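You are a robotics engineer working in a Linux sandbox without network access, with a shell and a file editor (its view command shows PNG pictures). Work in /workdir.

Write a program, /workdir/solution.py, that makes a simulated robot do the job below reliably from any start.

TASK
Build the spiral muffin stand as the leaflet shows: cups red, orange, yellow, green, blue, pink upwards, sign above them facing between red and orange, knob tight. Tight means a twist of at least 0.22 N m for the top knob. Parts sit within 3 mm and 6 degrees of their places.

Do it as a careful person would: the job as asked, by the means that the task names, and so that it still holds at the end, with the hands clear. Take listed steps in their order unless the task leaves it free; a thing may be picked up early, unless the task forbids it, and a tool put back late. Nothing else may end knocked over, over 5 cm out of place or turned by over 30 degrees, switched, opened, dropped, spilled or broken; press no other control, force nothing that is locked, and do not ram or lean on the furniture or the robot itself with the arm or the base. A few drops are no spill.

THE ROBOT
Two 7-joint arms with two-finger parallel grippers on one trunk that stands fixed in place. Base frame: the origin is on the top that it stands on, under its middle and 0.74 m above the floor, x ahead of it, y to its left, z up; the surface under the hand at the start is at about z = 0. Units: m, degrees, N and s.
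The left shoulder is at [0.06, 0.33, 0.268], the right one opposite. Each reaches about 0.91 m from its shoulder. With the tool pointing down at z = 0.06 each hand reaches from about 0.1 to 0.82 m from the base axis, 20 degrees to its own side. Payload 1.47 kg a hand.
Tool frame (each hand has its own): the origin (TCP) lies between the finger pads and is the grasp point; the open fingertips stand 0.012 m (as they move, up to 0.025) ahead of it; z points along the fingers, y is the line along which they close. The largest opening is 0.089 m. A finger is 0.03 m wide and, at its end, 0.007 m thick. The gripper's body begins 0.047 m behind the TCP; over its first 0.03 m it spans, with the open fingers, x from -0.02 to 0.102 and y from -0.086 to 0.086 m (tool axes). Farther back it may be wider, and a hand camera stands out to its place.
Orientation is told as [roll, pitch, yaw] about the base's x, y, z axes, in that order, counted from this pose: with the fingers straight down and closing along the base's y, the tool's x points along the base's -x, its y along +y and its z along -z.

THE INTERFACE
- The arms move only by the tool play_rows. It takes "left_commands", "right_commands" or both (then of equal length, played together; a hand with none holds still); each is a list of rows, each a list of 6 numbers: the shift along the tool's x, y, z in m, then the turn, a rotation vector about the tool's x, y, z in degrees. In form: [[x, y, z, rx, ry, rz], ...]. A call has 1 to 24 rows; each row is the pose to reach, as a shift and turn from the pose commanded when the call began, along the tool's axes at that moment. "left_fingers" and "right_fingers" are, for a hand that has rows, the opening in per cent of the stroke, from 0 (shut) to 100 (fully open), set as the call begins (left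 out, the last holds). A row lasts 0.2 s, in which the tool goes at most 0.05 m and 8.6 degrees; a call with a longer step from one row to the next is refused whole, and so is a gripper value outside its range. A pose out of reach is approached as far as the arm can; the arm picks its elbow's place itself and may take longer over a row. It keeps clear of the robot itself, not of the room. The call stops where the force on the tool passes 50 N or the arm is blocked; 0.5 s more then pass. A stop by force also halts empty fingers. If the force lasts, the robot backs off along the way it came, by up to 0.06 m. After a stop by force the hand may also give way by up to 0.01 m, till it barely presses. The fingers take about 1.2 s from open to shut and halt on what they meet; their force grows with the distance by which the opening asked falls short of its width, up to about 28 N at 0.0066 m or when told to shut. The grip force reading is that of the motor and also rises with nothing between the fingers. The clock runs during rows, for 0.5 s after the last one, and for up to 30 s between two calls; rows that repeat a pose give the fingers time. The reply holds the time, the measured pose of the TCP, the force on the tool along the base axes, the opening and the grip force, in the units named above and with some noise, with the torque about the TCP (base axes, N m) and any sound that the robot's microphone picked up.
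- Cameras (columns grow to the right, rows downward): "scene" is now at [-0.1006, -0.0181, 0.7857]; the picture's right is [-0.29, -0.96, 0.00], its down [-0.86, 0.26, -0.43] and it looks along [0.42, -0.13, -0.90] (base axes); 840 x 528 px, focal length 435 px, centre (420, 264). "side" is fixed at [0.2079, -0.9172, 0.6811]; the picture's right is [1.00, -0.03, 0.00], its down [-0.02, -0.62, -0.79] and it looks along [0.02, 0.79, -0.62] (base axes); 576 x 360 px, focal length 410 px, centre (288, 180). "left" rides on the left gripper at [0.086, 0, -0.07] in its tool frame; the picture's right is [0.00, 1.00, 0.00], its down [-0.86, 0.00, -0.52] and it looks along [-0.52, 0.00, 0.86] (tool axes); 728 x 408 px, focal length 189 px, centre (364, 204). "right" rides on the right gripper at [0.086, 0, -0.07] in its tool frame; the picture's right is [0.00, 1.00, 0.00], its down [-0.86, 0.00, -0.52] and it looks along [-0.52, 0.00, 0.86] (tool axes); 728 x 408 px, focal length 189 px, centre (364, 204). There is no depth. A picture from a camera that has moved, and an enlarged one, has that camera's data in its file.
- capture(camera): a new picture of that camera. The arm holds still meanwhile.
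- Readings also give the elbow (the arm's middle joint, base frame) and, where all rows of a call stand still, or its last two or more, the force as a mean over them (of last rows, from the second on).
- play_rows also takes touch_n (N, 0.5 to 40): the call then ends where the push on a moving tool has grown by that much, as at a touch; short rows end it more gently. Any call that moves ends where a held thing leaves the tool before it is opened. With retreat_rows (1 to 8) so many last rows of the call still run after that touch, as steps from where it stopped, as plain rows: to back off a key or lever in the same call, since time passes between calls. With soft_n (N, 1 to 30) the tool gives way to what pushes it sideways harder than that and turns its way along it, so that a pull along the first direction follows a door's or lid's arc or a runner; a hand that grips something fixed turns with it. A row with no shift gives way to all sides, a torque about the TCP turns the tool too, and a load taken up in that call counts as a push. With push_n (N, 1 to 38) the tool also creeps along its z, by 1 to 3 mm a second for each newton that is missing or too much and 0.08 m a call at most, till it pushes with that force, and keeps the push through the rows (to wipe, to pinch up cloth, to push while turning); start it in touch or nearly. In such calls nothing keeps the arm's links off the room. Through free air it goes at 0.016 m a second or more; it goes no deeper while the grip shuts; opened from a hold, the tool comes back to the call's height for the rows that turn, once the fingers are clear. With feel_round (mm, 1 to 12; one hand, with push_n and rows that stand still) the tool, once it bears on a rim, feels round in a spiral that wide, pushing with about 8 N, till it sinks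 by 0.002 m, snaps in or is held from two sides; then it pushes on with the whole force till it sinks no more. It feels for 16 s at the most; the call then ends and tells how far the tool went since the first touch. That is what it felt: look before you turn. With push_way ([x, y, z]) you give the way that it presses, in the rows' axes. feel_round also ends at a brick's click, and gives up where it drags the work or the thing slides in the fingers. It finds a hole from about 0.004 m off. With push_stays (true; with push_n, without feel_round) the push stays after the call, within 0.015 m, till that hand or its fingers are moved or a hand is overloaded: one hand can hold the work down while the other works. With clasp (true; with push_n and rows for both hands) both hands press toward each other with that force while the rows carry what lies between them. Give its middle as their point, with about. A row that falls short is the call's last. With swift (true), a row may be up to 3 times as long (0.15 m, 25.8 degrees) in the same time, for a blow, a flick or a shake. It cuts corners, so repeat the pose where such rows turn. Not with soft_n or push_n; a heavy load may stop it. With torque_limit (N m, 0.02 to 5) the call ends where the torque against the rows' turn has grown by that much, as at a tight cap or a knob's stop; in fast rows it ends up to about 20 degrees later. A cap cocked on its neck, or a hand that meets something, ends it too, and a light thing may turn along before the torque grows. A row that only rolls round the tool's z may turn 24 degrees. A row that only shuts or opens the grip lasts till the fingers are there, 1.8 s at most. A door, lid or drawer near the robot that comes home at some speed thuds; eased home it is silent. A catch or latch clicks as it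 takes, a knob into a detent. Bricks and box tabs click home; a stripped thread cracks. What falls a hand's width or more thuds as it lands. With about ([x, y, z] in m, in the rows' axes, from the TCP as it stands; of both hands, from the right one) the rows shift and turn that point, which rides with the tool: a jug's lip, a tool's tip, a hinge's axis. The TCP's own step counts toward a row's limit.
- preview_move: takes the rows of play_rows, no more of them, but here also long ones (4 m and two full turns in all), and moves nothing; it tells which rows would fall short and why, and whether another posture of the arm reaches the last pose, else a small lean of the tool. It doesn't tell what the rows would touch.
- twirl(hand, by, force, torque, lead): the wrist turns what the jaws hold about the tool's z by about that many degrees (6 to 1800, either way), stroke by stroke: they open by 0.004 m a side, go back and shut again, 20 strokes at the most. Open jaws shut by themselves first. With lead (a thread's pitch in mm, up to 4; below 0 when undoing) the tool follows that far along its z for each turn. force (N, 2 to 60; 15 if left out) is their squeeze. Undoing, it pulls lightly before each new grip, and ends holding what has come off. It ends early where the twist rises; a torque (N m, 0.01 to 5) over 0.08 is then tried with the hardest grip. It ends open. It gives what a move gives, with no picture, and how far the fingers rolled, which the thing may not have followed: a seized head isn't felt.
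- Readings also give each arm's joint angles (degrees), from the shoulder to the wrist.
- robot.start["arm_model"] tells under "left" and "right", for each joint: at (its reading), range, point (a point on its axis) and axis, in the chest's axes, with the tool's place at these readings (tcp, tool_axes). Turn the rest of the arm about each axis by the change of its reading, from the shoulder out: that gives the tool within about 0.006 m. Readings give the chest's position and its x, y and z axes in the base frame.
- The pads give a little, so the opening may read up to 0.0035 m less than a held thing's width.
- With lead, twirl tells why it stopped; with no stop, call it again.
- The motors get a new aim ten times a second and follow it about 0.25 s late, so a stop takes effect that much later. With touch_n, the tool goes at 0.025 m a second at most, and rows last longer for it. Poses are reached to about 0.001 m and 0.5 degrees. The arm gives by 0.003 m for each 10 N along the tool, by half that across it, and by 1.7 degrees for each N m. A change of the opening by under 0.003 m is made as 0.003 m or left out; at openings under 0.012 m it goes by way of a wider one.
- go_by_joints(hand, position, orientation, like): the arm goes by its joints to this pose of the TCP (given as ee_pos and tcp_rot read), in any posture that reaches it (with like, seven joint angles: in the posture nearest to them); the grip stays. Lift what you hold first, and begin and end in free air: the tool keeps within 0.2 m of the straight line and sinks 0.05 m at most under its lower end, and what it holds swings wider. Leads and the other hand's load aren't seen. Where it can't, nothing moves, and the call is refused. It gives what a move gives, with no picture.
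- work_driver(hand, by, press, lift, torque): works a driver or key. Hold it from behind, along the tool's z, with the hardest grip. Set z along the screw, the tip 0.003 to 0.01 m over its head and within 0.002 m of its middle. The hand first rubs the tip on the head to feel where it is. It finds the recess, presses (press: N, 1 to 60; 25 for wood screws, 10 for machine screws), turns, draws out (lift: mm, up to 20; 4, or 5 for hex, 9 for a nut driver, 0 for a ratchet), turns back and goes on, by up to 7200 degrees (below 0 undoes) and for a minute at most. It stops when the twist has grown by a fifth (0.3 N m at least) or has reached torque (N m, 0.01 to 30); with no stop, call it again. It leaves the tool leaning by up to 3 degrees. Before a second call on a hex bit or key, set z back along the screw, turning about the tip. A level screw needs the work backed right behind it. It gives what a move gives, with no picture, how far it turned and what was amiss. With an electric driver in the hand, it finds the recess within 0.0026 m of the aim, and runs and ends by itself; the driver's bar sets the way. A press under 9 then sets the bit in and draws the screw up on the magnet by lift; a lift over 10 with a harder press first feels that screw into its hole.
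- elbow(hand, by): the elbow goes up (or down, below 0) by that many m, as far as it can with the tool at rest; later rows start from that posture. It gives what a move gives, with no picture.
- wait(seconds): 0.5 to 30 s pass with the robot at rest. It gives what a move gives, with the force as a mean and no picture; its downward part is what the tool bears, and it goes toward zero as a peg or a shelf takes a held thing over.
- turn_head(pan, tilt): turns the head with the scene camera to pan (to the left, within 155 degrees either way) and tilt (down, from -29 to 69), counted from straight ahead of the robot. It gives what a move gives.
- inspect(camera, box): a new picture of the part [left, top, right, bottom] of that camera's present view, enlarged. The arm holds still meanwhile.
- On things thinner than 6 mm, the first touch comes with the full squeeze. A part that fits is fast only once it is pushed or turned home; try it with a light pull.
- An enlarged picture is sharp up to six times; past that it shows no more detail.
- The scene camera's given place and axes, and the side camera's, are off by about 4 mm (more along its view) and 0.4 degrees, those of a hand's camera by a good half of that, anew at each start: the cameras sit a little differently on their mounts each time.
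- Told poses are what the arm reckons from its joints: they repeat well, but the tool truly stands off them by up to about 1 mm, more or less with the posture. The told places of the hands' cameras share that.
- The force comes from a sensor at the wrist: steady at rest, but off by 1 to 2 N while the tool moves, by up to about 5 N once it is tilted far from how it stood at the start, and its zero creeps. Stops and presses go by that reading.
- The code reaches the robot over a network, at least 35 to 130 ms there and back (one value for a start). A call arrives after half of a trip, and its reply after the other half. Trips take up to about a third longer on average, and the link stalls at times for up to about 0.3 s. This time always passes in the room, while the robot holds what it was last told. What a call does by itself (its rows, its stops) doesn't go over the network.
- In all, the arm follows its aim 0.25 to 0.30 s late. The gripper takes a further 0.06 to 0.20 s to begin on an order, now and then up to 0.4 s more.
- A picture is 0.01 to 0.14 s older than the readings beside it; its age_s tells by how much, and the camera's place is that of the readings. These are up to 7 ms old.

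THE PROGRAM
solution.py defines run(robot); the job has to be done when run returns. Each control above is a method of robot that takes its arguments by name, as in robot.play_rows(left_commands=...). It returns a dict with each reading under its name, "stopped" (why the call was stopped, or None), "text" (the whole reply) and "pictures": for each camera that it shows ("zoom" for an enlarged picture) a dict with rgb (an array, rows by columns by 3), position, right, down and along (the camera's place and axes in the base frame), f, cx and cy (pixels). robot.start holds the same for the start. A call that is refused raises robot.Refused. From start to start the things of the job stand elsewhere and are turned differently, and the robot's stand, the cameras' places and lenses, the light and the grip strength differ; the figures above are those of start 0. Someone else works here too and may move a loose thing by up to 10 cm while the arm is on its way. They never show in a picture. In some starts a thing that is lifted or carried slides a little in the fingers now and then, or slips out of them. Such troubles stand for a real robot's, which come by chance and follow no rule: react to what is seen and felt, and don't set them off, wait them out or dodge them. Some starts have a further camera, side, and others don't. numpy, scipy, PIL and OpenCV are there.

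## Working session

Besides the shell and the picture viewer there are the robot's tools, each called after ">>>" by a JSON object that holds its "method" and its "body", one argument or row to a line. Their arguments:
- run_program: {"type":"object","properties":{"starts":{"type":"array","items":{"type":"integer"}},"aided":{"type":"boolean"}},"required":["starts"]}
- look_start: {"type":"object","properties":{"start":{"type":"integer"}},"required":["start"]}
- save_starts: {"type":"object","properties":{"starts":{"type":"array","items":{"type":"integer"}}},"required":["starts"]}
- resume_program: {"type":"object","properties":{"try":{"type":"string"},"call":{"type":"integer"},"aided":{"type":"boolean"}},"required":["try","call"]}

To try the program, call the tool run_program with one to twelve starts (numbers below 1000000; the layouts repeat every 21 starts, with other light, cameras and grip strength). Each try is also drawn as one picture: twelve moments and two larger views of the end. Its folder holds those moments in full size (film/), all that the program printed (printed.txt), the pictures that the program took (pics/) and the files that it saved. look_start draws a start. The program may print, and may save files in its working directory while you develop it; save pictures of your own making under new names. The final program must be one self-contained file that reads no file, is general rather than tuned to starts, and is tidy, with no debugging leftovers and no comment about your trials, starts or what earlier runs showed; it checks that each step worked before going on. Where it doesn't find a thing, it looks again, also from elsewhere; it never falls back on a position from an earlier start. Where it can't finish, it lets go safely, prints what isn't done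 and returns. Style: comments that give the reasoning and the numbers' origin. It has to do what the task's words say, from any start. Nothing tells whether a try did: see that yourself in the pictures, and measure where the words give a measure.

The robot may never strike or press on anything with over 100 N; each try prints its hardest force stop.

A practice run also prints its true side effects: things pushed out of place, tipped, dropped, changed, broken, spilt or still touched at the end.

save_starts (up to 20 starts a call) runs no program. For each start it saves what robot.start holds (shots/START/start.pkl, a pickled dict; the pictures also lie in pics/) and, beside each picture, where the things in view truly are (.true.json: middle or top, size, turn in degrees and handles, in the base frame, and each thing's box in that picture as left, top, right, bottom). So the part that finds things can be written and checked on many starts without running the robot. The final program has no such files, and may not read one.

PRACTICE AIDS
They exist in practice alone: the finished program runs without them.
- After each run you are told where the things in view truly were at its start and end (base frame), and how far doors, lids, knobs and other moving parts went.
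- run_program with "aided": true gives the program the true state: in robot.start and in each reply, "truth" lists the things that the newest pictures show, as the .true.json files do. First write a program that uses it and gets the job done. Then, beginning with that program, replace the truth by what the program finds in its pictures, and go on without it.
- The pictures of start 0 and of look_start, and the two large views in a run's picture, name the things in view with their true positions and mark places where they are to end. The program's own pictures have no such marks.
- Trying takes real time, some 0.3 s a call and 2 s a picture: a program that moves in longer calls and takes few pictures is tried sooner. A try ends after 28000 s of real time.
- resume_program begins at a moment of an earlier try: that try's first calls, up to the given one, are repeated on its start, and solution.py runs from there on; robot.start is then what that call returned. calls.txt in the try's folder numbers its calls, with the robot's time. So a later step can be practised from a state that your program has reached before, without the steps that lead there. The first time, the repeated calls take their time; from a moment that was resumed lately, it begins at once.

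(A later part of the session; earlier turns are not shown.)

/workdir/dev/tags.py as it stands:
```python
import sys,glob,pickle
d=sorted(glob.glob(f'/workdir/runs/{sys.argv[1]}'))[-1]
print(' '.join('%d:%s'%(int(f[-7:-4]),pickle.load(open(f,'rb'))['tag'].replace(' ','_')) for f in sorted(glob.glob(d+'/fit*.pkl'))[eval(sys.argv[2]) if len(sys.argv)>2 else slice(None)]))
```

View /tmp/a.png

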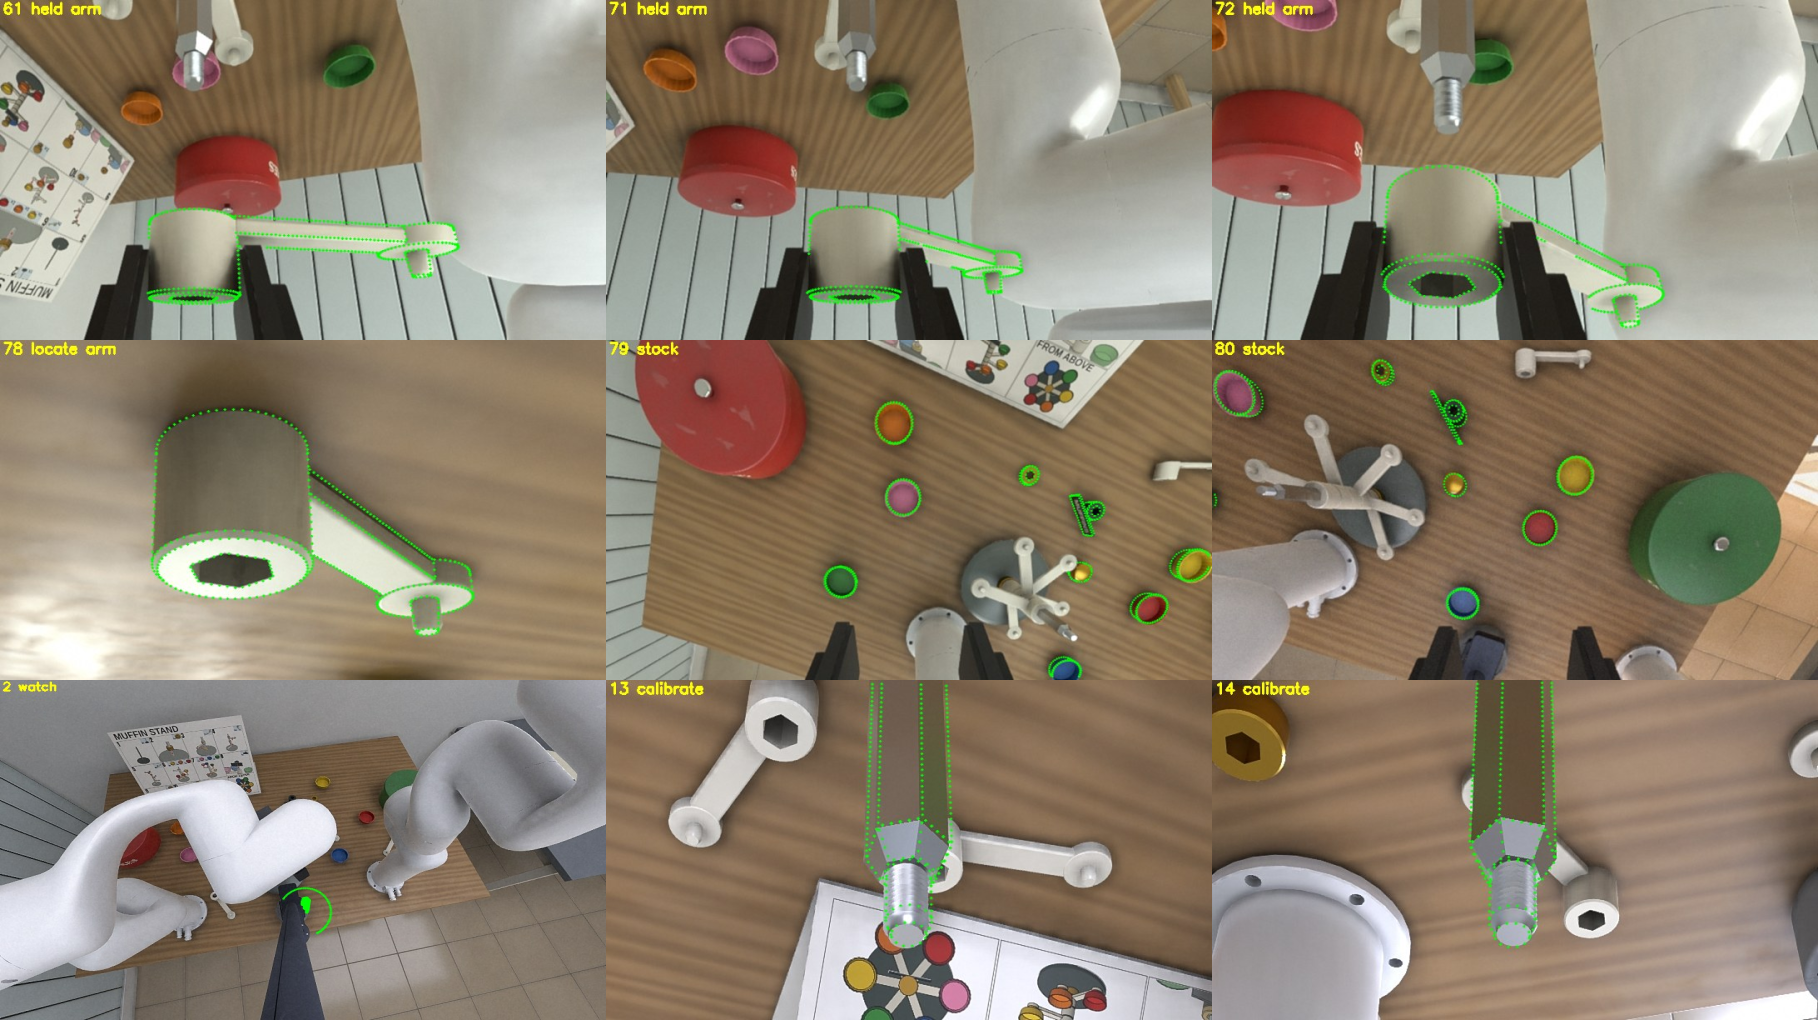

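```bash
cd /workdir; grep -B7 -A3 "held thing left" runs/027_start27/log.txt | cut -c1-190; echo; grep -B7 -A3 "held thing left" runs/027_start29/log.txt | cut -c1-190; sed -n 238,242p runs/027_start27/calls.txt; sed -n 718,722p runs/027_start29/calls.txt; ls runs/027_start27 | grep -v "fit\|state"; grep -B12 "missed the post" runs/027_start23/log.txt | cut -c1-170;  grep -B5 "can't get down" runs/027_start27/log.txt | cut -c1-170; grep -c "in hand" runs/027*/log.txt; grep -h "in hand" runs/027*/log.txt | awk '{s=$0; sub(/.*\[/,"",s); split(s,a," "); if (a[1]^2+a[3]^2>3 || a[6]^2>2) print}'
```

```text
 360.6 #228 seat arm [-0.02 0.02 0.23 mm -0.00 0.65 -1.10] 0.8153 
 363.8 #229 PLAN arm right 1.538 <396.1 196.3 0.0 y90.3 l0.0> grasp [-0.2106 -0.5785 -0.788]
 375.1 #231 route right [[17, 22, 46, 82, 17, 104, 58], [44, 48, 37, 72, -66, 81, -69], [56, 41, 19, 89, -56, 67, -59]]
 380.8 #237 locate arm <393.9 197.3 0.0 y90.1 l0.0> 0.8373 moved [0.99 2.17 0.00 mm 0.00 0.00 -0.26] 
 383.1 #239 locate arm <394.6 197.3 0.0 y89.9 l0.0> 0.7893 moved [-0.03 -0.68 0.00 mm 0.00 0.00 -0.18] 
 387.5 #241 gripped 0.0295 28 [-0.2 -0.1 0.4] off [0.36 -0.22 -0.06 mm -0.13 -0.30 0.09]
 388.9 #242 route right [[57, 41, 18, 88, -56, 67, -59], [14, 29, 55, 63, 11, 117, 67], [15, 22, 48, 82, 16, 104, 60]]
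 389.5 #243    STOP go_by_joints stopped (right hand): the held thing left the tool; the commanded pose is now the measured one
 389.5 #243    swing off right [35 35 36 76 -23 92 4] [57 41 18 88 -56 67 -59]
 389.5 #243 TROUBLE the right arm was stopped on its way: stopped (right hand): the held thing left the tool; the commanded pose is now the measured one
 389.5 #243 route right [[57, 41, 18, 88, -56, 67, -59], [55, 37, 24, 84, -55, 75, -62], [-46, -33, -2, 56, 22, 135, 12], [-75, -20, 0, 55, 0, 145, 0]]
 393.5 #246    swing off right [12 8 14 72 -23 101 -31] [17 8 8 73 -22 100 -32]
 394.9 #247    swing off right [-17 -12 6 64 -0 118 -10] [-13 -13 3 65 -1 118 -9]

1009.1 #711    swing off right [170 -56 -31 157 -21 82 -38] [165 -54 -27 157 -18 80 -41]
1010.3 #712    swing off right [152 -52 -42 163 -40 82 -30] [148 -49 -38 164 -37 79 -33]
1011.5 #713    swing off right [134 -47 -52 169 -59 82 -21] [130 -44 -49 170 -56 78 -24]
1011.5 #716 locate thin collar <168.4 -159.2 0.0 y62.0 l0.0> 0.6911 moved [-0.55 -1.16 0.00 mm 0.00 0.00 1.92] 
1014.5 #718 locate thin collar <168.3 -159.4 0.0 y62.0 l0.0> 0.5879 moved [-0.19 0.08 0.00 mm 0.00 0.00 -0.04] 
1018.6 #720 gripped 0.03 28.1 [1 0.3 1.3] off [0.78 -0.20 -0.04 mm 0.18 -0.30 -0.04]
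1020.0 #722 route right [[129, -45, -48, 171, -57, 79, -25], [143, -67, -38, 174, -43, 101, -13], [149, -66, -24, 142, -34, 129, -23], [64, 26, -17, 88, -13, 99, -18], [67, 41, -2, 81, -11, 
1022.6 #723    STOP go_by_joints stopped (right hand): the held thing left the tool; the commanded pose is now the measured one
1022.6 #723    swing off right [143 -67 -38 174 -43 101 -13] [129 -45 -48 171 -57 79 -25]
1022.6 #723 TROUBLE the right arm was stopped on its way: stopped (right hand): the held thing left the tool; the commanded pose is now the measured one
1022.6 #723 route right [[129, -45, -48, 171, -57, 79, -25], [129, -52, -27, 171, -38, 88, -24], [15, -50, -26, 85, 13, 153, 2], [-15, -20, 0, 55, 0, 145, 0]]
1030.5 #728 route left [[-77, -20, 1, 56, 1, 145, -1], [22, -56, 16, 127, 10, 93, 15]]
1035.0 #732 route left [[22, -56, 16, 127, 10, 94, 15], [-75, -20, 0, 55, 0, 145, 0]]
238 383.1 s play_rows
239 383.1 s inspect
240 386.1 s play_rows
241 387.5 s play_rows
242 388.9 s play_rows
718 1020.1 s capture
719 1022.6 s go_by_joints
720 1024.2 s go_by_joints
721 1026.3 s go_by_joints
722 1027.7 s go_by_joints
calls.txt
film
film.png
log.txt
pics
printed.txt
solution.py
start.pkl
 928.0 #668   feel 0.1738 [-0.1 0.2 2.3] [-0.05 -0.06 0.03]
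 930.8 #671 seat pink cup [-0.44 -0.22 -1.29 mm 0.28 1.45 -0.00] 0.7881 
 932.6 #672 PLAN sign right 1.589 <340.3 -369.0 0.0 y-154.7 l0.0> grasp [-0 -0.2588 -0.9659]
 935.3 #673 route right [[-6, -31, 0, 127, 15, 110, 29], [-66, -27, 47, 143, 31, 72, 26], [-52, -18, 37, 155, 28, 53, 28]]
 938.5 #678 locate sign <340.7 -370.9 0.0 y-153.8 l0.0> 0.8628 moved [0.47 1.92 0.00 mm 0.00 0.00 0.92] 
 941.1 #680 locate sign <340.4 -370.9 0.0 y-153.7 l0.0> 0.8373 moved [0.22 -0.14 0.00 mm 0.00 0.00 0.08] 
 945.5 #682 gripped 0.0328 28.3 [-1 0.7 0.4] off [0.45 0.08 -0.01 mm 0.10 -0.20 -0.00]
 946.9 #684 route right [[-49, -17, 34, 155, 26, 53, 28], [28, -18, 5, 102, -11, 104, -55], [23, -37, 14, 130, -3, 96, -53]]
 954.3 #691 in hand sign [0.14 0.54 1.86 mm -0.00 1.77 0.17] 0.6622 0.0328 
 957.6 #693 in hand sign [0.05 0.28 0.03 mm -0.01 -0.12 0.09] 0.743 0.0328 
 957.6 #693 line up sign [0.38 -0.31 -0.22 mm 0.00 0.00 -0.05] 0.9421 0.9344
 962.0 #696   run 0.2441 [0.3 0.8 -0.1] [-0.04 -0.06 0] touch
 962.0 #696 TROUBLE the sign has missed the post
 104.9 #75 route left [[0, -20, 0, 55, 0, 145, 0], [56, -33, 40, 167, 16, 80, -14], [52, -25, 42, 163, 14, 75, -13]]
 111.8 #83 locate thick collar <52.6 217.3 0.0 y-115.2 l0.0> 0.9624 moved [-0.70 -1.33 0.00 mm 0.00 0.00 4.70] 
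 114.2 #85 locate thick collar <52.5 217.0 0.0 y-115.8 l0.0> 0.9615 moved [0.26 0.11 0.00 mm 0.00 0.00 -0.56] 
 118.2 #87 gripped 0.036 28.1 [-0.1 -0.1 -0.9] off [0.37 0.40 0.15 mm -0.09 -0.00 0.02]
 119.6 #89 route left [[52, -24, 40, 163, 15, 76, -11], [5, -46, 51, 121, 4, 117, -56], [-3, -22, 61, 111, -6, 109, -43]]
 123.0 #92 TROUBLE the left hand can't get down to its place
runs/027_start1/log.txt:16
runs/027_start10/log.txt:32
runs/027_start12/log.txt:0
runs/027_start23/log.txt:34
runs/027_start25/log.txt:0
runs/027_start27/log.txt:32
runs/027_start28/log.txt:32
runs/027_start29/log.txt:28
 500.1 #369 in hand arm [0.22 -0.11 0.81 mm -0.01 1.90 0.02] 0.5583 0.0293 
 707.7 #515 in hand arm [0.17 -0.16 -0.58 mm 0.05 -15.60 -0.36] 0.6689 0.0293 
 386.1 #263 in hand arm [0.21 0.25 1.12 mm -0.00 2.18 0.06] 0.4787 0.0293 
1170.7 #811 in hand knob [0.00 -0.10 0.28 mm 0.00 2.01 -0.00] 0.6655 0.0333 
 954.3 #691 in hand sign [0.14 0.54 1.86 mm -0.00 1.77 0.17] 0.6622 0.0328 
1134.8 #824 in hand thin collar [2.99 -0.24 -3.64 mm 0.00 -1.24 0.00] 0.6539 0.0288 
1137.8 #826 in hand thin collar [-0.35 0.19 0.30 mm 0.00 1.64 -0.00] 0.7724 0.0288 
 594.1 #379 in hand arm [0.08 -1.01 -0.78 mm 0.02 1.70 -0.10] 0.5311 0.0295 
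 661.7 #429 in hand arm [0.03 -0.20 1.03 mm -0.01 2.15 -0.08] 0.6015 0.0293 
1210.2 #844 in hand thin collar [0.32 -1.09 0.12 mm -0.00 2.24 0.00] 0.69 0.03 
 188.8 #135 in hand arm [-0.03 0.31 1.58 mm 0.01 3.99 0.03] 0.3303 0.0292 
 192.1 #137 in hand arm [-0.16 -0.01 -3.14 mm -0.01 16.58 0.10] 0.4547 0.0292 
 458.9 #335 in hand arm [-0.08 -0.21 -0.72 mm 0.00 -1.46 0.11] 0.7761 0.0301 
 963.5 #714 in hand thin collar [0.56 -0.22 -0.23 mm -0.00 2.21 0.00] 0.7127 0.0288 
1017.4 #756 in hand knob [0.11 0.00 0.23 mm -0.00 1.93 0.00] 0.8362 0.0337 
 400.8 #282 in hand arm [-0.19 -0.39 0.16 mm -0.06 -2.16 0.35] 0.6249 0.03 
 544.8 #384 in hand arm [0.25 -0.59 0.54 mm 0.03 2.30 0.05] 0.6666 0.03 
```

```bash
cd /workdir; python dev/tags.py 027_start28 "slice(8,24)"; python dev/tags.py 027_start23 "slice(-22,-6)"; grep -A16 "188.8 #135" runs/027_start28/log.txt | cut -c1-140;  grep -B6 -A9 "1134.8 #824" runs/027_start23/log.txt | cut -c1-140
```

```text
22:line_up_thick_collar 23:seat_thick_collar 24:locate_arm 25:locate_arm 26:held_arm 27:held_arm 29:line_up_arm 30:seat_arm 31:locate_arm 32:locate_arm 33:held_arm 34:held_arm 36:line_up_arm 37:seat_arm 38:locate_arm 39:locate_arm
113:held_sign 115:line_up_sign 118:locate_sign 119:locate_sign 120:held_sign 121:held_sign 123:line_up_sign 124:seat_sign 125:locate_thin_collar 126:locate_thin_collar 129:locate_thin_collar 130:locate_thin_collar 131:held_thin_collar 132:held_thin_collar 134:line_up_thin_collar 135:seat_thin_collar
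 188.8 #135 in hand arm [-0.03 0.31 1.58 mm 0.01 3.99 0.03] 0.3303 0.0292 
 192.1 #137 in hand arm [-0.16 -0.01 -3.14 mm -0.01 16.58 0.10] 0.4547 0.0292 
 192.1 #137 line up arm [-0.09 0.11 0.05 mm 0.00 0.00 0.01] 0.8832 0.8984
 198.1 #140   run 0.2276 [0.2 0.2 0.1] [-0.08 0.18 -0.14] 
 199.1 #141   feel 0.2267 [0.2 0 0.2] [-0.05 0.18 -0.16]
 200.1 #142   feel 0.2251 [1.3 0.4 1.4] [-0.05 0.15 -0.14]
 201.1 #143   feel 0.2232 [1.6 0.7 2.5] [-0.02 0.09 -0.13]
 202.1 #144   feel 0.2219 [1.7 1.4 2.8] [-0.06 0.17 -0.13]
 203.1 #145   feel 0.2202 [2.6 1.9 2.2] [-0.02 0.11 -0.12]
 204.1 #146   feel 0.2188 [0.7 0.2 0.7] [-0.08 0.16 -0.13]
 205.1 #147   feel 0.2165 [0.7 0.5 0.2] [-0.08 0.19 -0.15]
 206.6 #148   run 0.2038 [1.4 1.5 -7.4] [-0.06 0.11 -0.19] touch
 207.6 #149   feel 0.2042 [-1 2.1 -0.6] [-0.12 0.23 -0.21]
 208.6 #150   feel 0.204 [-1.3 0.9 5.1] [-0.22 0.3 -0.23]
 209.6 #151   feel 0.203 [-2.3 1.4 8.9] [-0.28 0.37 -0.25]
 210.6 #152   feel 0.2023 [-0.5 -1 7] [-0.33 0.32 -0.19]
 211.5 #153   feel 0.2009 [-2.1 1 8.7] [-0.27 0.35 -0.25]
1115.7 #808    swing off left [81 -14 -44 148 -15 44 134] [76 -14 -39 148 -13 44 133]
1117.9 #812 locate thin collar <352.7 -46.4 0.0 y-20.6 l0.0> 0.6492 moved [-0.74 -0.97 0.00 mm 0.00 0.00 -0.65] 
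1121.6 #814 locate thin collar <352.9 -45.9 0.0 y-20.3 l0.0> 0.4555 moved [0.04 0.46 0.00 mm 0.00 0.00 0.35] 
1125.6 #816 gripped 0.0288 28 [-0.3 0.1 -0.5] off [-0.61 -0.57 0.16 mm 0.10 0.20 0.05]
1127.0 #817 route left [[76, 15, -25, 126, 10, 41, 130], [60, 16, -30, 69, 21, 105, 119], [85, 19, -21, 77, 7, 85, 135]]
1130.0 #819    swing off left [60 16 -30 69 21 105 119] [57 16 -26 69 20 105 120]
1134.8 #824 in hand thin collar [2.99 -0.24 -3.64 mm 0.00 -1.24 0.00] 0.6539 0.0288 
1137.8 #826 in hand thin collar [-0.35 0.19 0.30 mm 0.00 1.64 -0.00] 0.7724 0.0288 
1137.8 #826 line up thin collar [-1.94 0.45 -0.77 mm 0.00 0.00 -0.10] 0.8228 0.8006
1143.3 #829   run 0.2282 [-0.4 0 0] [0.02 -0.07 0.02] 
1144.3 #830   feel 0.226 [-0.3 0.4 0] [-0.04 -0.06 0.02]
1145.3 #831   feel 0.2241 [-0.5 -0.3 0.4] [-0.03 -0.1 0.02]
1146.3 #832   feel 0.2238 [0.6 -1.7 1.5] [-0.06 -0.13 0.03]
1147.4 #833   feel 0.2221 [-0.5 -2.5 2.2] [-0.14 -0.1 0]
1148.4 #834   feel 0.2205 [-0.2 -3.1 2.3] [-0.07 -0.09 0.01]
1149.4 #835   feel 0.2201 [-0.6 -2.7 3.5] [-0.08 -0.12 0]
```

```bash
cd /workdir; ls; wc -l src/*.py dev/*.py; cat build.py; cat dev/ed.py; cat dev/hooks.py
```

```text
build.py
dev
mont.py
pics
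runs
shots
solution.py
src
start0
    86 src/a_base.py
    94 src/b_shape.py
   147 src/c_parts.py
   122 src/d_arm.py
   232 src/e_room.py
   124 src/f_view.py
   175 src/f_yfind.py
   103 src/g_rig.py
   198 src/h_eyes.py
   229 src/i_plan.py
   344 src/j_job.py
    29 dev/a2.py
    14 dev/a3.py
     9 dev/a4.py
     9 dev/caps.py
    14 dev/data.py
    50 dev/dims.py
    22 dev/dims2.py
    12 dev/dims_head.py
    30 dev/dims_tail.py
    24 dev/e1.py
    31 dev/e2.py
    25 dev/e3.py
    22 dev/e4.py
    28 dev/e5.py
    26 dev/e6.py
    25 dev/e7.py
    26 dev/e8.py
    43 dev/e9.py
     2 dev/ed.py
     9 dev/fits.py
    13 dev/h1.py
    86 dev/hooks.py
    18 dev/kin0.py
    52 dev/kin1.py
    26 dev/lay.py
    79 dev/lib0.py
    31 dev/load.py
    39 dev/ov.py
    15 dev/ov2.py
    48 dev/p1.py
    13 dev/p2.py
    11 dev/p3.py
    16 dev/rect.py
     9 dev/showshots.py
    10 dev/t1.py
    20 dev/t10.py
    19 dev/t11.py
    44 dev/t2.py
    31 dev/t3.py
    30 dev/t4.py
    13 dev/t5.py
    19 dev/t6.py
    33 dev/t7.py
    13 dev/t8.py
    17 dev/t9.py
     3 dev/tags.py
    46 dev/vis0.py
     8 dev/x1.py
    16 dev/x2.py
  3082 total
import sys,glob,re
text=''.join(open(f).read() for f in sorted(glob.glob('/workdir/src/*.py')))
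if sys.argv[1:2]==['final']:
    text=''.join(l for l in text.splitlines(True) if not re.match(r'\s*trace(_\w+)?\(',l))
else:
    text+=open('/workdir/dev/hooks.py').read()+''.join(open(f).read() for f in sys.argv[2:])
compile(text,'solution.py','exec');open('/workdir/solution.py','w').write(text);print(text.count('\n'),'lines')
def sub(f,a,b):
    f='/workdir/src/'+f;t=open(f).read();assert t.count(a)==1,(f,t.count(a),a);open(f,'w').write(t.replace(a,b))


import pickle, time, traceback
_LOG = open("log.txt", "w"); _S = {"rig": None, "truth": {}, "n": 0, "t0": time.time()}
def _fmt(a):
    if isinstance(a, np.ndarray):
        if a.shape == (4, 4): return "<%.1f %.1f %.1f y%.1f l%.1f>" % (*a[:3, 3] * 1000, yaw_of(a), lean_of(a))
        if a.shape == (6,): return "[%.2f %.2f %.2f mm %.2f %.2f %.2f]" % (*a[:3] * 1000, *a[3:])
        return "[" + " ".join("%.4g" % x for x in a.ravel().round(4)) + "]"
    return "%.4g" % a if isinstance(a, (float, np.floating)) else str(a)
def trace(*a):
    r = _S["rig"]; _LOG.write("%6.1f #%d %s\n" % (r.state["time"] if r else 0, _S.get("calls", 0), " ".join(map(_fmt, a)))); _LOG.flush()
def trace_fit(tag, views, shape, pose):
    for v in views:
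        im = v.rgb[..., ::-1].copy()
        for u in v.edges(shape, pose)[1]: cv2.circle(im, (int(round(u[0] * 4)), int(round(u[1] * 4))), 4, (0, 255, 0), -1, cv2.LINE_AA, 2)
        _S["n"] += 1; cv2.putText(im, "%d %s" % (_S["n"], tag), (3, 16), 0, .6, (0, 255, 255), 2); cv2.imwrite("fit%03d.jpg" % _S["n"], im, [1, 88])
    keep = [dict(rgb=cv2.imencode(".png", v.rgb)[1], f=v.f, centre=v.centre, told=v.told, pose=v.pose, wood=v.wood, camera=v.camera, balls=v.balls,
                 blockers=[(_name_of(s), p) for s, p in v.blockers]) for v in views]
    members = [(_name_of(s), p) for s, p in getattr(shape, "members", [(shape, np.eye(4))])]
    pickle.dump(dict(tag=tag, views=keep, members=members, pose=pose, truth=_S["rig"].state.get("truth")), open("fit%03d.pkl" % _S["n"], "wb"))
def _name_of(shape):
    for n, k in {**KIT, "post": POST}.items():
        if k.shape is shape: return n
    return ("hand", [o for o in np.arange(0, 91) / 1000 if _S["hands"].get(round(o, 3)) is shape])
_S["hands"] = {}
_hand_shape = hand_shape
def hand_shape(o):
    _S["hands"][round(o, 3)] = _hand_shape(o); return _hand_shape(o)
def trace_stock(found, names, views):
    miss = list(names); [miss.remove(p.name) for p in found]; E = []
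    for p in found:
        c = [t for t in _S["truth"].values() if p.name in t["name"]]
        if c: E.append(min(np.linalg.norm(np.array(t["centre"][:2]) - apply(p.pose, (0.0415 if p.name == "arm" else 0, 0, 0))[:2]) for t in c) * 1000)
    trace("stock", len(views), "views; missing", miss, "errors", np.round(E, 1))
    for v in views:
        im = v.rgb[..., ::-1].copy()
        for p in found:
            for u in v.edges(p.kind.shape, p.pose)[1][::3]: cv2.circle(im, (int(round(u[0] * 4)), int(round(u[1] * 4))), 2, (0, 255, 0), -1, cv2.LINE_AA, 2)
        _S["n"] += 1; cv2.putText(im, "%d stock" % _S["n"], (3, 16), 0, .6, (0, 255, 255), 2); cv2.imwrite("fit%03d.jpg" % _S["n"], im, [1, 88])
_call = Rig.call
def _logged_call(self, control, **arguments):
    _S["rig"] = self; _S["calls"] = _S.get("calls", 0) + 1
    stop = _call(self, control, **arguments)
    if control in ("capture", "inspect"):
        for t in self.state.get("truth") or []: _S["truth"][(t["name"], tuple(np.round(t["centre"], 2)))] = t
    if stop and "as much as was asked" not in stop: trace("   STOP", control, stop)
    if "sound" in self.state and self.state["sound"]: trace("   SOUND", self.state.pop("sound"))
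    return stop
Rig.call = _logged_call
_run = run
def run(robot):
    try: _run(robot)
    except Exception: trace(traceback.format_exc()); print("EXC", traceback.format_exc()[-300:])
    trace("END real %.0f s" % (time.time() - _S["t0"]))
def truth_error(part, pose):
    L = [t for t in _S["rig"].state.get("truth") or [] if part.name.split()[0] in t["name"] and part.name.split()[-1] in t["name"]]
    if not L: return ""
    k = part.kind; P = k.shape.points; c = apply(pose, (0.0415 if k is ARM else 0.00125 if k is SIGN else 0, 0, P[:, 2].max() / 2))
    t = min(L, key=lambda t: np.linalg.norm(t["centre"] - c)); d = (np.array(t["centre"]) - c) * 1000
    return "TRUE(%.1f %.1f %.1f y%.1f)" % (*d, wrap(t["yaw"] - 90 * (k is SIGN) - yaw_of(pose), k.period) if k.period else 0)
def trace_swing(hand, goal, actual):
    if np.abs(goal - actual).max() > 4: trace("   swing off", hand, goal.round(), actual.round())
def trace_watch(view, shape, old, pose, here, there, shown):
    _S.setdefault("watch", []).append((here, there))
    if there > here + 0.05 or here < 0.3 or view.camera != "scene":
        trace("   watch", view.camera, here, there, shown, (pose - old)[:2, 3]); trace_fit("watch", [view], shape, pose)
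_run2 = run
def run(robot):
    _run2(robot); W = np.array(_S.get("watch", [(0, 0)])); trace("watch here min/med", W[:, 0].min(), np.median(W[:, 0]), "gain max", (W[:, 1] - W[:, 0]).max())
_next_move = Planner.next_move
def _saved_move(self):
    r = self.rig
    pickle.dump(dict(parts=[(p.name, p.pose, self.stand.index(p) if p in self.stand else -1) for p in self.room.parts], mounts=r.mounts, rests=self.room.rests, 
                     heights=self.room.heights, state={k: v for k, v in r.state.items() if k != "pictures"}, calibrated=self.calibrated), open("state%03d.pkl" % _S["calls"], "wb"))
    if not _S.get("saved"): _S["saved"] = 1; pickle.dump(dict(r.robot.start), open("start.pkl", "wb"))
    return _next_move(self)
Planner.next_move = _saved_move
def restore(robot, folder, call, cls=None):
    class Wrapped:
        start = pickle.load(open(folder + "/start.pkl", "rb"))
        def __getattr__(s, k): return getattr(robot, k)
    D = pickle.load(open(folder + "/state%03d.pkl" % call, "rb")); J = (cls or Job)(Wrapped()); K = {**KIT, "post": POST}
    J.rig.state.update(D["state"]); J.rig.mounts = D["mounts"]; J.room.rests = D["rests"]; J.calibrated = D["calibrated"]; J.room.set_clutter(D["heights"])
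    J.room.parts = [Part(n, K[n], p) for n, p, i in D["parts"]]; J.stand = [p for i, p in sorted((d[2], p) for d, p in zip(D["parts"], J.room.parts) if d[2] >= 0)]
    return J
```

```bash
cd /workdir; cat src/a_base.py src/b_shape.py src/c_parts.py
```

```text
import contextlib
import copy
import functools
import itertools
from dataclasses import dataclass

import cv2
import numpy as np
from scipy import ndimage
from scipy.spatial import ConvexHull
from scipy.spatial.transform import Rotation

# ---------------------------------------------------------------------------------------------
# Poses: 4 x 4 matrices in metres; angles are degrees unless a name or docstring says otherwise.
# ---------------------------------------------------------------------------------------------
HANDS = ("left", "right")
OTHER = {"left": "right", "right": "left"}
TOOL_DOWN = np.diag([-1.0, 1.0, -1.0])  # the tool's axes at roll = pitch = yaw = 0
UP = np.array([0.0, 0.0, 1.0])


def pose_of(position=(0, 0, 0), axes=np.eye(3)):
    pose = np.eye(4)
    pose[:3, :3], pose[:3, 3] = axes, position
    return pose


def turn(axis, angle):
    return Rotation.from_euler(axis, angle, degrees=True).as_matrix()


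def upright(x, y, z, yaw):
    return pose_of((x, y, z), turn("z", yaw))


def nudge(change):
    """The pose for a shift (first three numbers) and a rotation vector (last three)."""
    return pose_of(change[:3], Rotation.from_rotvec(change[3:6], degrees=True).as_matrix())


def change_of(pose):
    return np.r_[pose[:3, 3], Rotation.from_matrix(pose[:3, :3]).as_rotvec(degrees=True)]


def shifted(pose, shift):
    return pose_of(pose[:3, 3] + shift, pose[:3, :3])


def inverse(pose):
    return pose_of(-pose[:3, 3] @ pose[:3, :3], pose[:3, :3].T)


def apply(pose, points):
    return np.asarray(points) @ pose[:3, :3].T + pose[:3, 3]


def yaw_of(pose):
    return np.degrees(np.arctan2(pose[1, 0] - pose[0, 1], pose[0, 0] + pose[1, 1]))


def lean_of(pose):
    return np.degrees(np.arccos(np.clip(pose[2, 2], -1, 1)))


def wrap(angle, period=360.0):
    return (angle + period / 2) % period - period / 2


def heading(angle):
    angle = np.radians(angle)
    return np.stack([np.cos(angle), np.sin(angle), np.zeros_like(angle)], -1)


def unit(vectors):
    return vectors / np.maximum(np.linalg.norm(vectors, axis=-1, keepdims=True), 1e-12)


def alike(a, b, within):
    """Whether poses differ by less than this in place, and in their axes at 0.1 m from it."""
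    return np.abs((a - b) * (0.1, 0.1, 0.1, 1)).max((-2, -1)) < within


def apart(a, b):
    """The level distance between two poses."""
    return np.linalg.norm(a[:2, 3] - b[:2, 3])


# ---------------------------------------------------------------------------------------------
# Shapes: the edges that a camera can see of a thing, and the convex solids that hide them.
# ---------------------------------------------------------------------------------------------
class Shape:
    """A thing in its own frame, built from convex solids. Sizes are given in millimetres."""

    def __init__(self, spacing=1.5):
        self.spacing = spacing
        self.points, self.tangents = np.empty((0, 3)), np.empty((0, 3))
        self.planes, self.firsts = np.empty((0, 4)), []  # all solids' faces, and each solid's first
        self.cones, self.rounded = [], np.empty(0, bool)

    def _add_edge(self, points, tangents, rounded=False):
        self.points, self.rounded = np.r_[self.points, points / 1000], np.r_[self.rounded, np.full(len(points), rounded)]
        self.tangents = np.r_[self.tangents, unit(tangents)]

    def _add_solid(self, corners):
        planes = np.unique(ConvexHull(corners / 1000).equations.round(7), axis=0)
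        planes[:, 3] += 0.00012  # a little smaller, so that a solid does not hide its own edges
        self.firsts.append(len(self.planes))
        self.planes = np.r_[self.planes, planes]

    def line(self, a, b):
        count = int(np.linalg.norm(b - a) / self.spacing)
        share = (np.arange(count)[:, None] + 0.5) / max(count, 1)
        self._add_edge(a + share * (b - a), np.tile(b - a, (count, 1)))
        return self

    def outline(self, corners):
        for a, b in zip(corners, np.roll(corners, 1, 0)):
            self.line(a, b)
        return self

    def circle(self, radius, z, x=0.0, rounded=False):
        angles = np.linspace(0, 360, int(2 * np.pi * radius / self.spacing), endpoint=False)
        self._add_edge(heading(angles) * radius + (x, 0, z), heading(angles + 90), rounded)
        return self

    def turned(self, profile, x=0.0, dome=np.inf):
        """A convex solid of revolution from its (radius, height) corners, lowest first. Corners
        higher than dome are rounded: they show only as part of the outline."""
        ring = heading(np.arange(0, 360, 15.0))
        self._add_solid(np.concatenate([ring * radius + (x, 0, z) for radius, z in profile]))
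        for radius, z in profile:
            self.circle(radius, z, x, z > dome)
        self.cones += [np.r_[x, low, high] / 1000 for low, high in zip(profile, profile[1:])]
        return self

    def prism(self, low, high):
        self._add_solid(np.r_[low, high])
        for a, b in zip(low, high):
            self.line(a, b)
        return self.outline(low).outline(high)

    def box(self, xs, ys, zs):
        plan = [(xs[0], ys[0]), (xs[1], ys[0]), (xs[1], ys[1]), (xs[0], ys[1])]
        return self.prism(*(np.c_[plan, np.full(4, float(z))] for z in zs))

    def hides(self, points, eye):
        """Which points lie behind or inside this thing, seen from the eye (own frame)."""
        start = self.planes[:, :3] @ points.T + self.planes[:, 3:]
        slope = (self.planes @ np.r_[eye, 1])[:, None] - start
        crossing = -start / np.where(np.abs(slope) < 1e-12, 1e-12, slope)
        enters = np.maximum.reduceat(np.where(slope < 0, crossing, 0), self.firsts)
        leaves = np.minimum.reduceat(np.where(slope >= 0, crossing, 1), self.firsts)
        return (enters.clip(0) < leaves.clip(None, 1)).any(0)

    def edges(self, eye):
        """Points and directions of the edges and round flanks that the eye sees (own frame)."""
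        soft, shown = self.points[self.rounded], ~self.rounded
        if len(soft):
            shown[self.rounded] = ~self.hides(soft + 0.005 * unit(soft - eye), eye)
        points, tangents = [self.points[shown]], [self.tangents[shown]]
        for x, r0, z0, r1, z1 in self.cones:
            count = int(1000 * np.hypot(r1 - r0, z1 - z0) / self.spacing)
            reach = max(np.hypot(eye[0] - x, eye[1]), 1e-9)
            # The sight line grazes a cone where its radius, carried on to the eye's height,
            # is the eye's distance from the axis times the cosine of the angle between them.
            cosine = (r0 + (r1 - r0) * (eye[2] - z0) / (z1 - z0)) / reach
            for side in (-1, 1) if count and abs(cosine) < 1 else ():
                out = heading(np.degrees(np.arctan2(eye[1], eye[0] - x) + side * np.arccos(cosine)))
                a, b = out * r0 + (x, 0, z0), out * r1 + (x, 0, z1)
                points.append(a + (np.arange(count)[:, None] + 0.5) / count * (b - a))
                tangents.append(np.tile(unit(b - a), (count, 1)))
        points, tangents = np.concatenate(points), np.concatenate(tangents)
        seen = ~self.hides(points, eye)
        return points[seen], tangents[seen]


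def hexagon(across_flats, z, yaw=0.0):
    """Corners of a hexagon with a flat facing along yaw."""
    return heading(np.arange(30, 390, 60.0) + yaw) * across_flats / np.sqrt(3) + (0, 0, z)



# ---------------------------------------------------------------------------------------------
# The kit. Sizes were measured in enlarged pictures of the parts and between the fingers. A
# part's frame lies in the middle of its underside, with x along an arm or out of the sign's face.
# ---------------------------------------------------------------------------------------------
POST_FLATS, HOLE_FLATS = 14.0, 14.4  # mm across the flats: 0.2 mm and 3 degrees of play
POST_SHOULDER, POST_TIP = 0.223, 0.243  # where the full hexagon ends, and the stud on top of it
FOOT_TOP = 0.022
PEG_OUT, PEG_SEAT = 0.085, 0.0065  # a cup's place on its arm
COLOURS = ("red", "orange", "yellow", "green", "blue", "pink")


@dataclass(eq=False)
class Kind:
    shape: Shape
    bulk: list  # upright cylinders that enclose it: x, y, radius, height in mm
    height: float  # of the piece that the fingers hold
    width: float = 0.0  # between the fingers
    floor: float = 0.002  # the fingers stay this far over its underside
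    period: float = 0.0  # the turn after which it looks the same; 0 if it is round
    middle: float = 0.0  # x of the middle between the fingers


def ring_shape(radius, height, chamfer, hole_yaw=0.0):
    profile = [(radius, chamfer), (radius, height - chamfer), (radius - chamfer, height)]
    return Shape().turned(profile).outline(hexagon(HOLE_FLATS, height, hole_yaw))


def post_shape():
    shape = Shape().prism(hexagon(POST_FLATS, 22), hexagon(POST_FLATS, 223))
    shape.prism(hexagon(POST_FLATS, 223), hexagon(8.8, 229.3))
    return shape.turned([(4, 229.3), (4, 240), (3, 243)])


POST = Kind(post_shape(), [(0, 0, 8.1, 243)], POST_TIP, period=60)
FOOT = Kind(Shape(6).turned([(82, 0), (82, 13)]),
            [(0, 0, 82, 15), (0, 0, 65, 19), (0, 0, 40, 22)], FOOT_TOP)
THICK = Kind(ring_shape(18, 18, 0.9), [(0, 0, 18, 18)], 0.018, 0.036, period=60)
THIN = Kind(ring_shape(15, 8, 0.6), [(0, 0, 15, 8)], 0.008, 0.030, period=60)
ARM = Kind(ring_shape(14.9, 26, 1).box((12, 75), (-8, 8), (0, 5.8))
           .turned([(13, 0), (13, 7)], 85).turned([(3.8, 7), (2.9, 16)], 85),
           [(0, 0, 15, 26), (85, 0, 13, 7), (85, 0, 4, 16)] + [(x, 0, 9, 6) for x in range(20, 75, 12)],
           0.026, 0.030, floor=0.009, period=360)  # held above its bar, so from any side
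ARM_END = Kind(ARM.shape, ARM.bulk, 0.007, 0.026, floor=0.0015, period=360, middle=PEG_OUT)  # held by its disc
SIGN = Kind(ring_shape(14.9, 26, 1, 30).box((14.5, 17.5), (-38, 38), (0, 26)),
            [(0, 0, 15, 26)] + [(16, y, 5, 26) for y in range(-36, 37, 12)],
            0.026, 0.0325, floor=0.009, period=360, middle=0.00125)
CUP = Kind(Shape().turned([(13, 0), (13, 10)]).turned([(25.5, 10.5), (28.7, 28)]).circle(27.3, 28),
           [(0, 0, 29, 28)], 0.028, 0.0575, floor=0.010)
KNOB = Kind(Shape().turned([(11, 0), (11, 16.5)])
            .turned([(17, 16.5), (17, 27), (15.5, 29.7), (12, 31.8), (7, 32.8)], dome=26),
            [(0, 0, 17, 33)], 0.0275, 0.034, floor=0.014)
TIN = Kind(Shape(6).turned([(99, 0), (99, 86)]), [(0, 0, 103, 92), (0, 0, 16, 115)], 0.086)
KIT = {"foot": FOOT, "thick collar": THICK, "arm": ARM, "sign": SIGN, "thin collar": THIN, "knob": KNOB,
       **{colour + " cup": CUP for colour in COLOURS}, "red tin": TIN, "green tin": TIN}


@dataclass(eq=False)
class Part:
    name: str
    kind: Kind
    pose: np.ndarray

    def solids(self):
        """Its bulk as the planner's solids (see gap_to)."""
        bulk = np.array(self.kind.bulk) / 1000
        middles = apply(self.pose, bulk * (1, 1, 0, 0.5) @ np.eye(4)[:, [0, 1, 3]])
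        sine = np.sin(np.radians(lean_of(self.pose)))
        radius, half = bulk[:, 2], bulk[:, 3] / 2
        return np.c_[middles, radius + half * sine, half + radius * sine, 0 * half]


class Group:
    """Parts that stand firmly together, as one shape in the given frame."""

    def __init__(self, parts, frame):
        self.members = [(part.kind.shape, inverse(frame) @ part.pose) for part in parts]

    def edges(self, eye):
        found = []
        for shape, pose in self.members:
            points, tangents = shape.edges(apply(inverse(pose), eye))
            edges = np.c_[apply(pose, points), tangents @ pose[:3, :3].T]
            for other, place in self.members:
                if place is not pose:
                    edges = edges[~other.hides(apply(inverse(place), edges[:, :3]), apply(inverse(place), eye))]
            found.append(edges)
        return np.hsplit(np.concatenate(found), 2)


# ---------------------------------------------------------------------------------------------
# The gripper, in its tool frame, from the robot's data and from side views.
# ---------------------------------------------------------------------------------------------
STROKE = 0.0887
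PAD_HALF = 0.016


def tip_ahead(opening):
    """How far the fingertips stand ahead of the TCP: they swing on 55 mm links as they shut."""
    return np.sqrt(0.055 ** 2 - (0.0355 - (STROKE - opening) / 2) ** 2) - 0.030


@functools.cache
def hand_boxes(opening):
    """The hand as boxes (x, y and z ranges in mm): body, block, camera, strut, plug, flange, fingers."""
    boxes = [((-20, 29), (-50, 50), (-80, -48)), ((-37, 37), (-50, 50), (-152, -80)),
             ((-56, -32), (-16, 16), (-120, -83)), ((72, 108), (-13, 13), (-100, -66)),
             ((37, 80), (-8, 8), (-130, -95)), ((-15, 15), (-55, 55), (-175, -152)), ((-38, 38), (-38, 38), (-240, -152))]
    pad, tip = 500 * opening, 1000 * tip_ahead(opening)
    for thick, back, front in ((7, 9, 0), (14, 36, 9), (34, 60, 36), (44, 110, 60)):
        for side in (-1, 1):
            boxes.append(((-16, 16), sorted((side * pad, side * (pad + thick))), (tip - back, tip - front)))
    return boxes


@functools.cache
def hand_shape(opening):
    """What of the hand can stand in its own camera's view: the body and the fingers."""
    shape, boxes = Shape(50), hand_boxes(opening)
    for box in boxes[:1] + boxes[-8:]:
        shape.box(*box)
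    return shape


@functools.cache
def hand_balls(opening):
    """The hand as balls (x, y, z, radius) that fill its boxes and bulge a little towards the edges."""
    balls = []
    for box in np.array(hand_boxes(opening)):
        radius = np.diff(box).min() / 2
        steps = [np.linspace(low + radius, high - radius, int(np.ceil((high - low) / radius / 1.4 - 0.5)))
                 for low, high in box]
        balls += [(*centre, radius + min(0.2 * radius, 3)) for centre in itertools.product(*steps)]
    return np.array(balls) / 1000


def grasp_of(kind, azimuth, tilt):
    """The tool's pose in a part's frame. The fingers lean by tilt towards azimuth, with the
    camera behind them. The part's top meets the pads' middle line, as deep as its floor allows;
    where that is less than 4 mm, it lies nearer to the pads' lower corner."""
    axes = turn("z", azimuth) @ turn("y", -tilt) @ TOOL_DOWN
    sine, cosine = np.sin(np.radians(tilt)), np.cos(np.radians(tilt))
    depth = (kind.height - kind.floor - PAD_HALF * abs(sine)) / cosine
    aside = (0.004 - depth) * cosine / sine if depth < 0.004 else 0.0
    held = (aside, 0, tip_ahead(kind.width) - max(depth, 0.004))
    return pose_of((kind.middle, 0, kind.height) - axes @ held, axes)
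```

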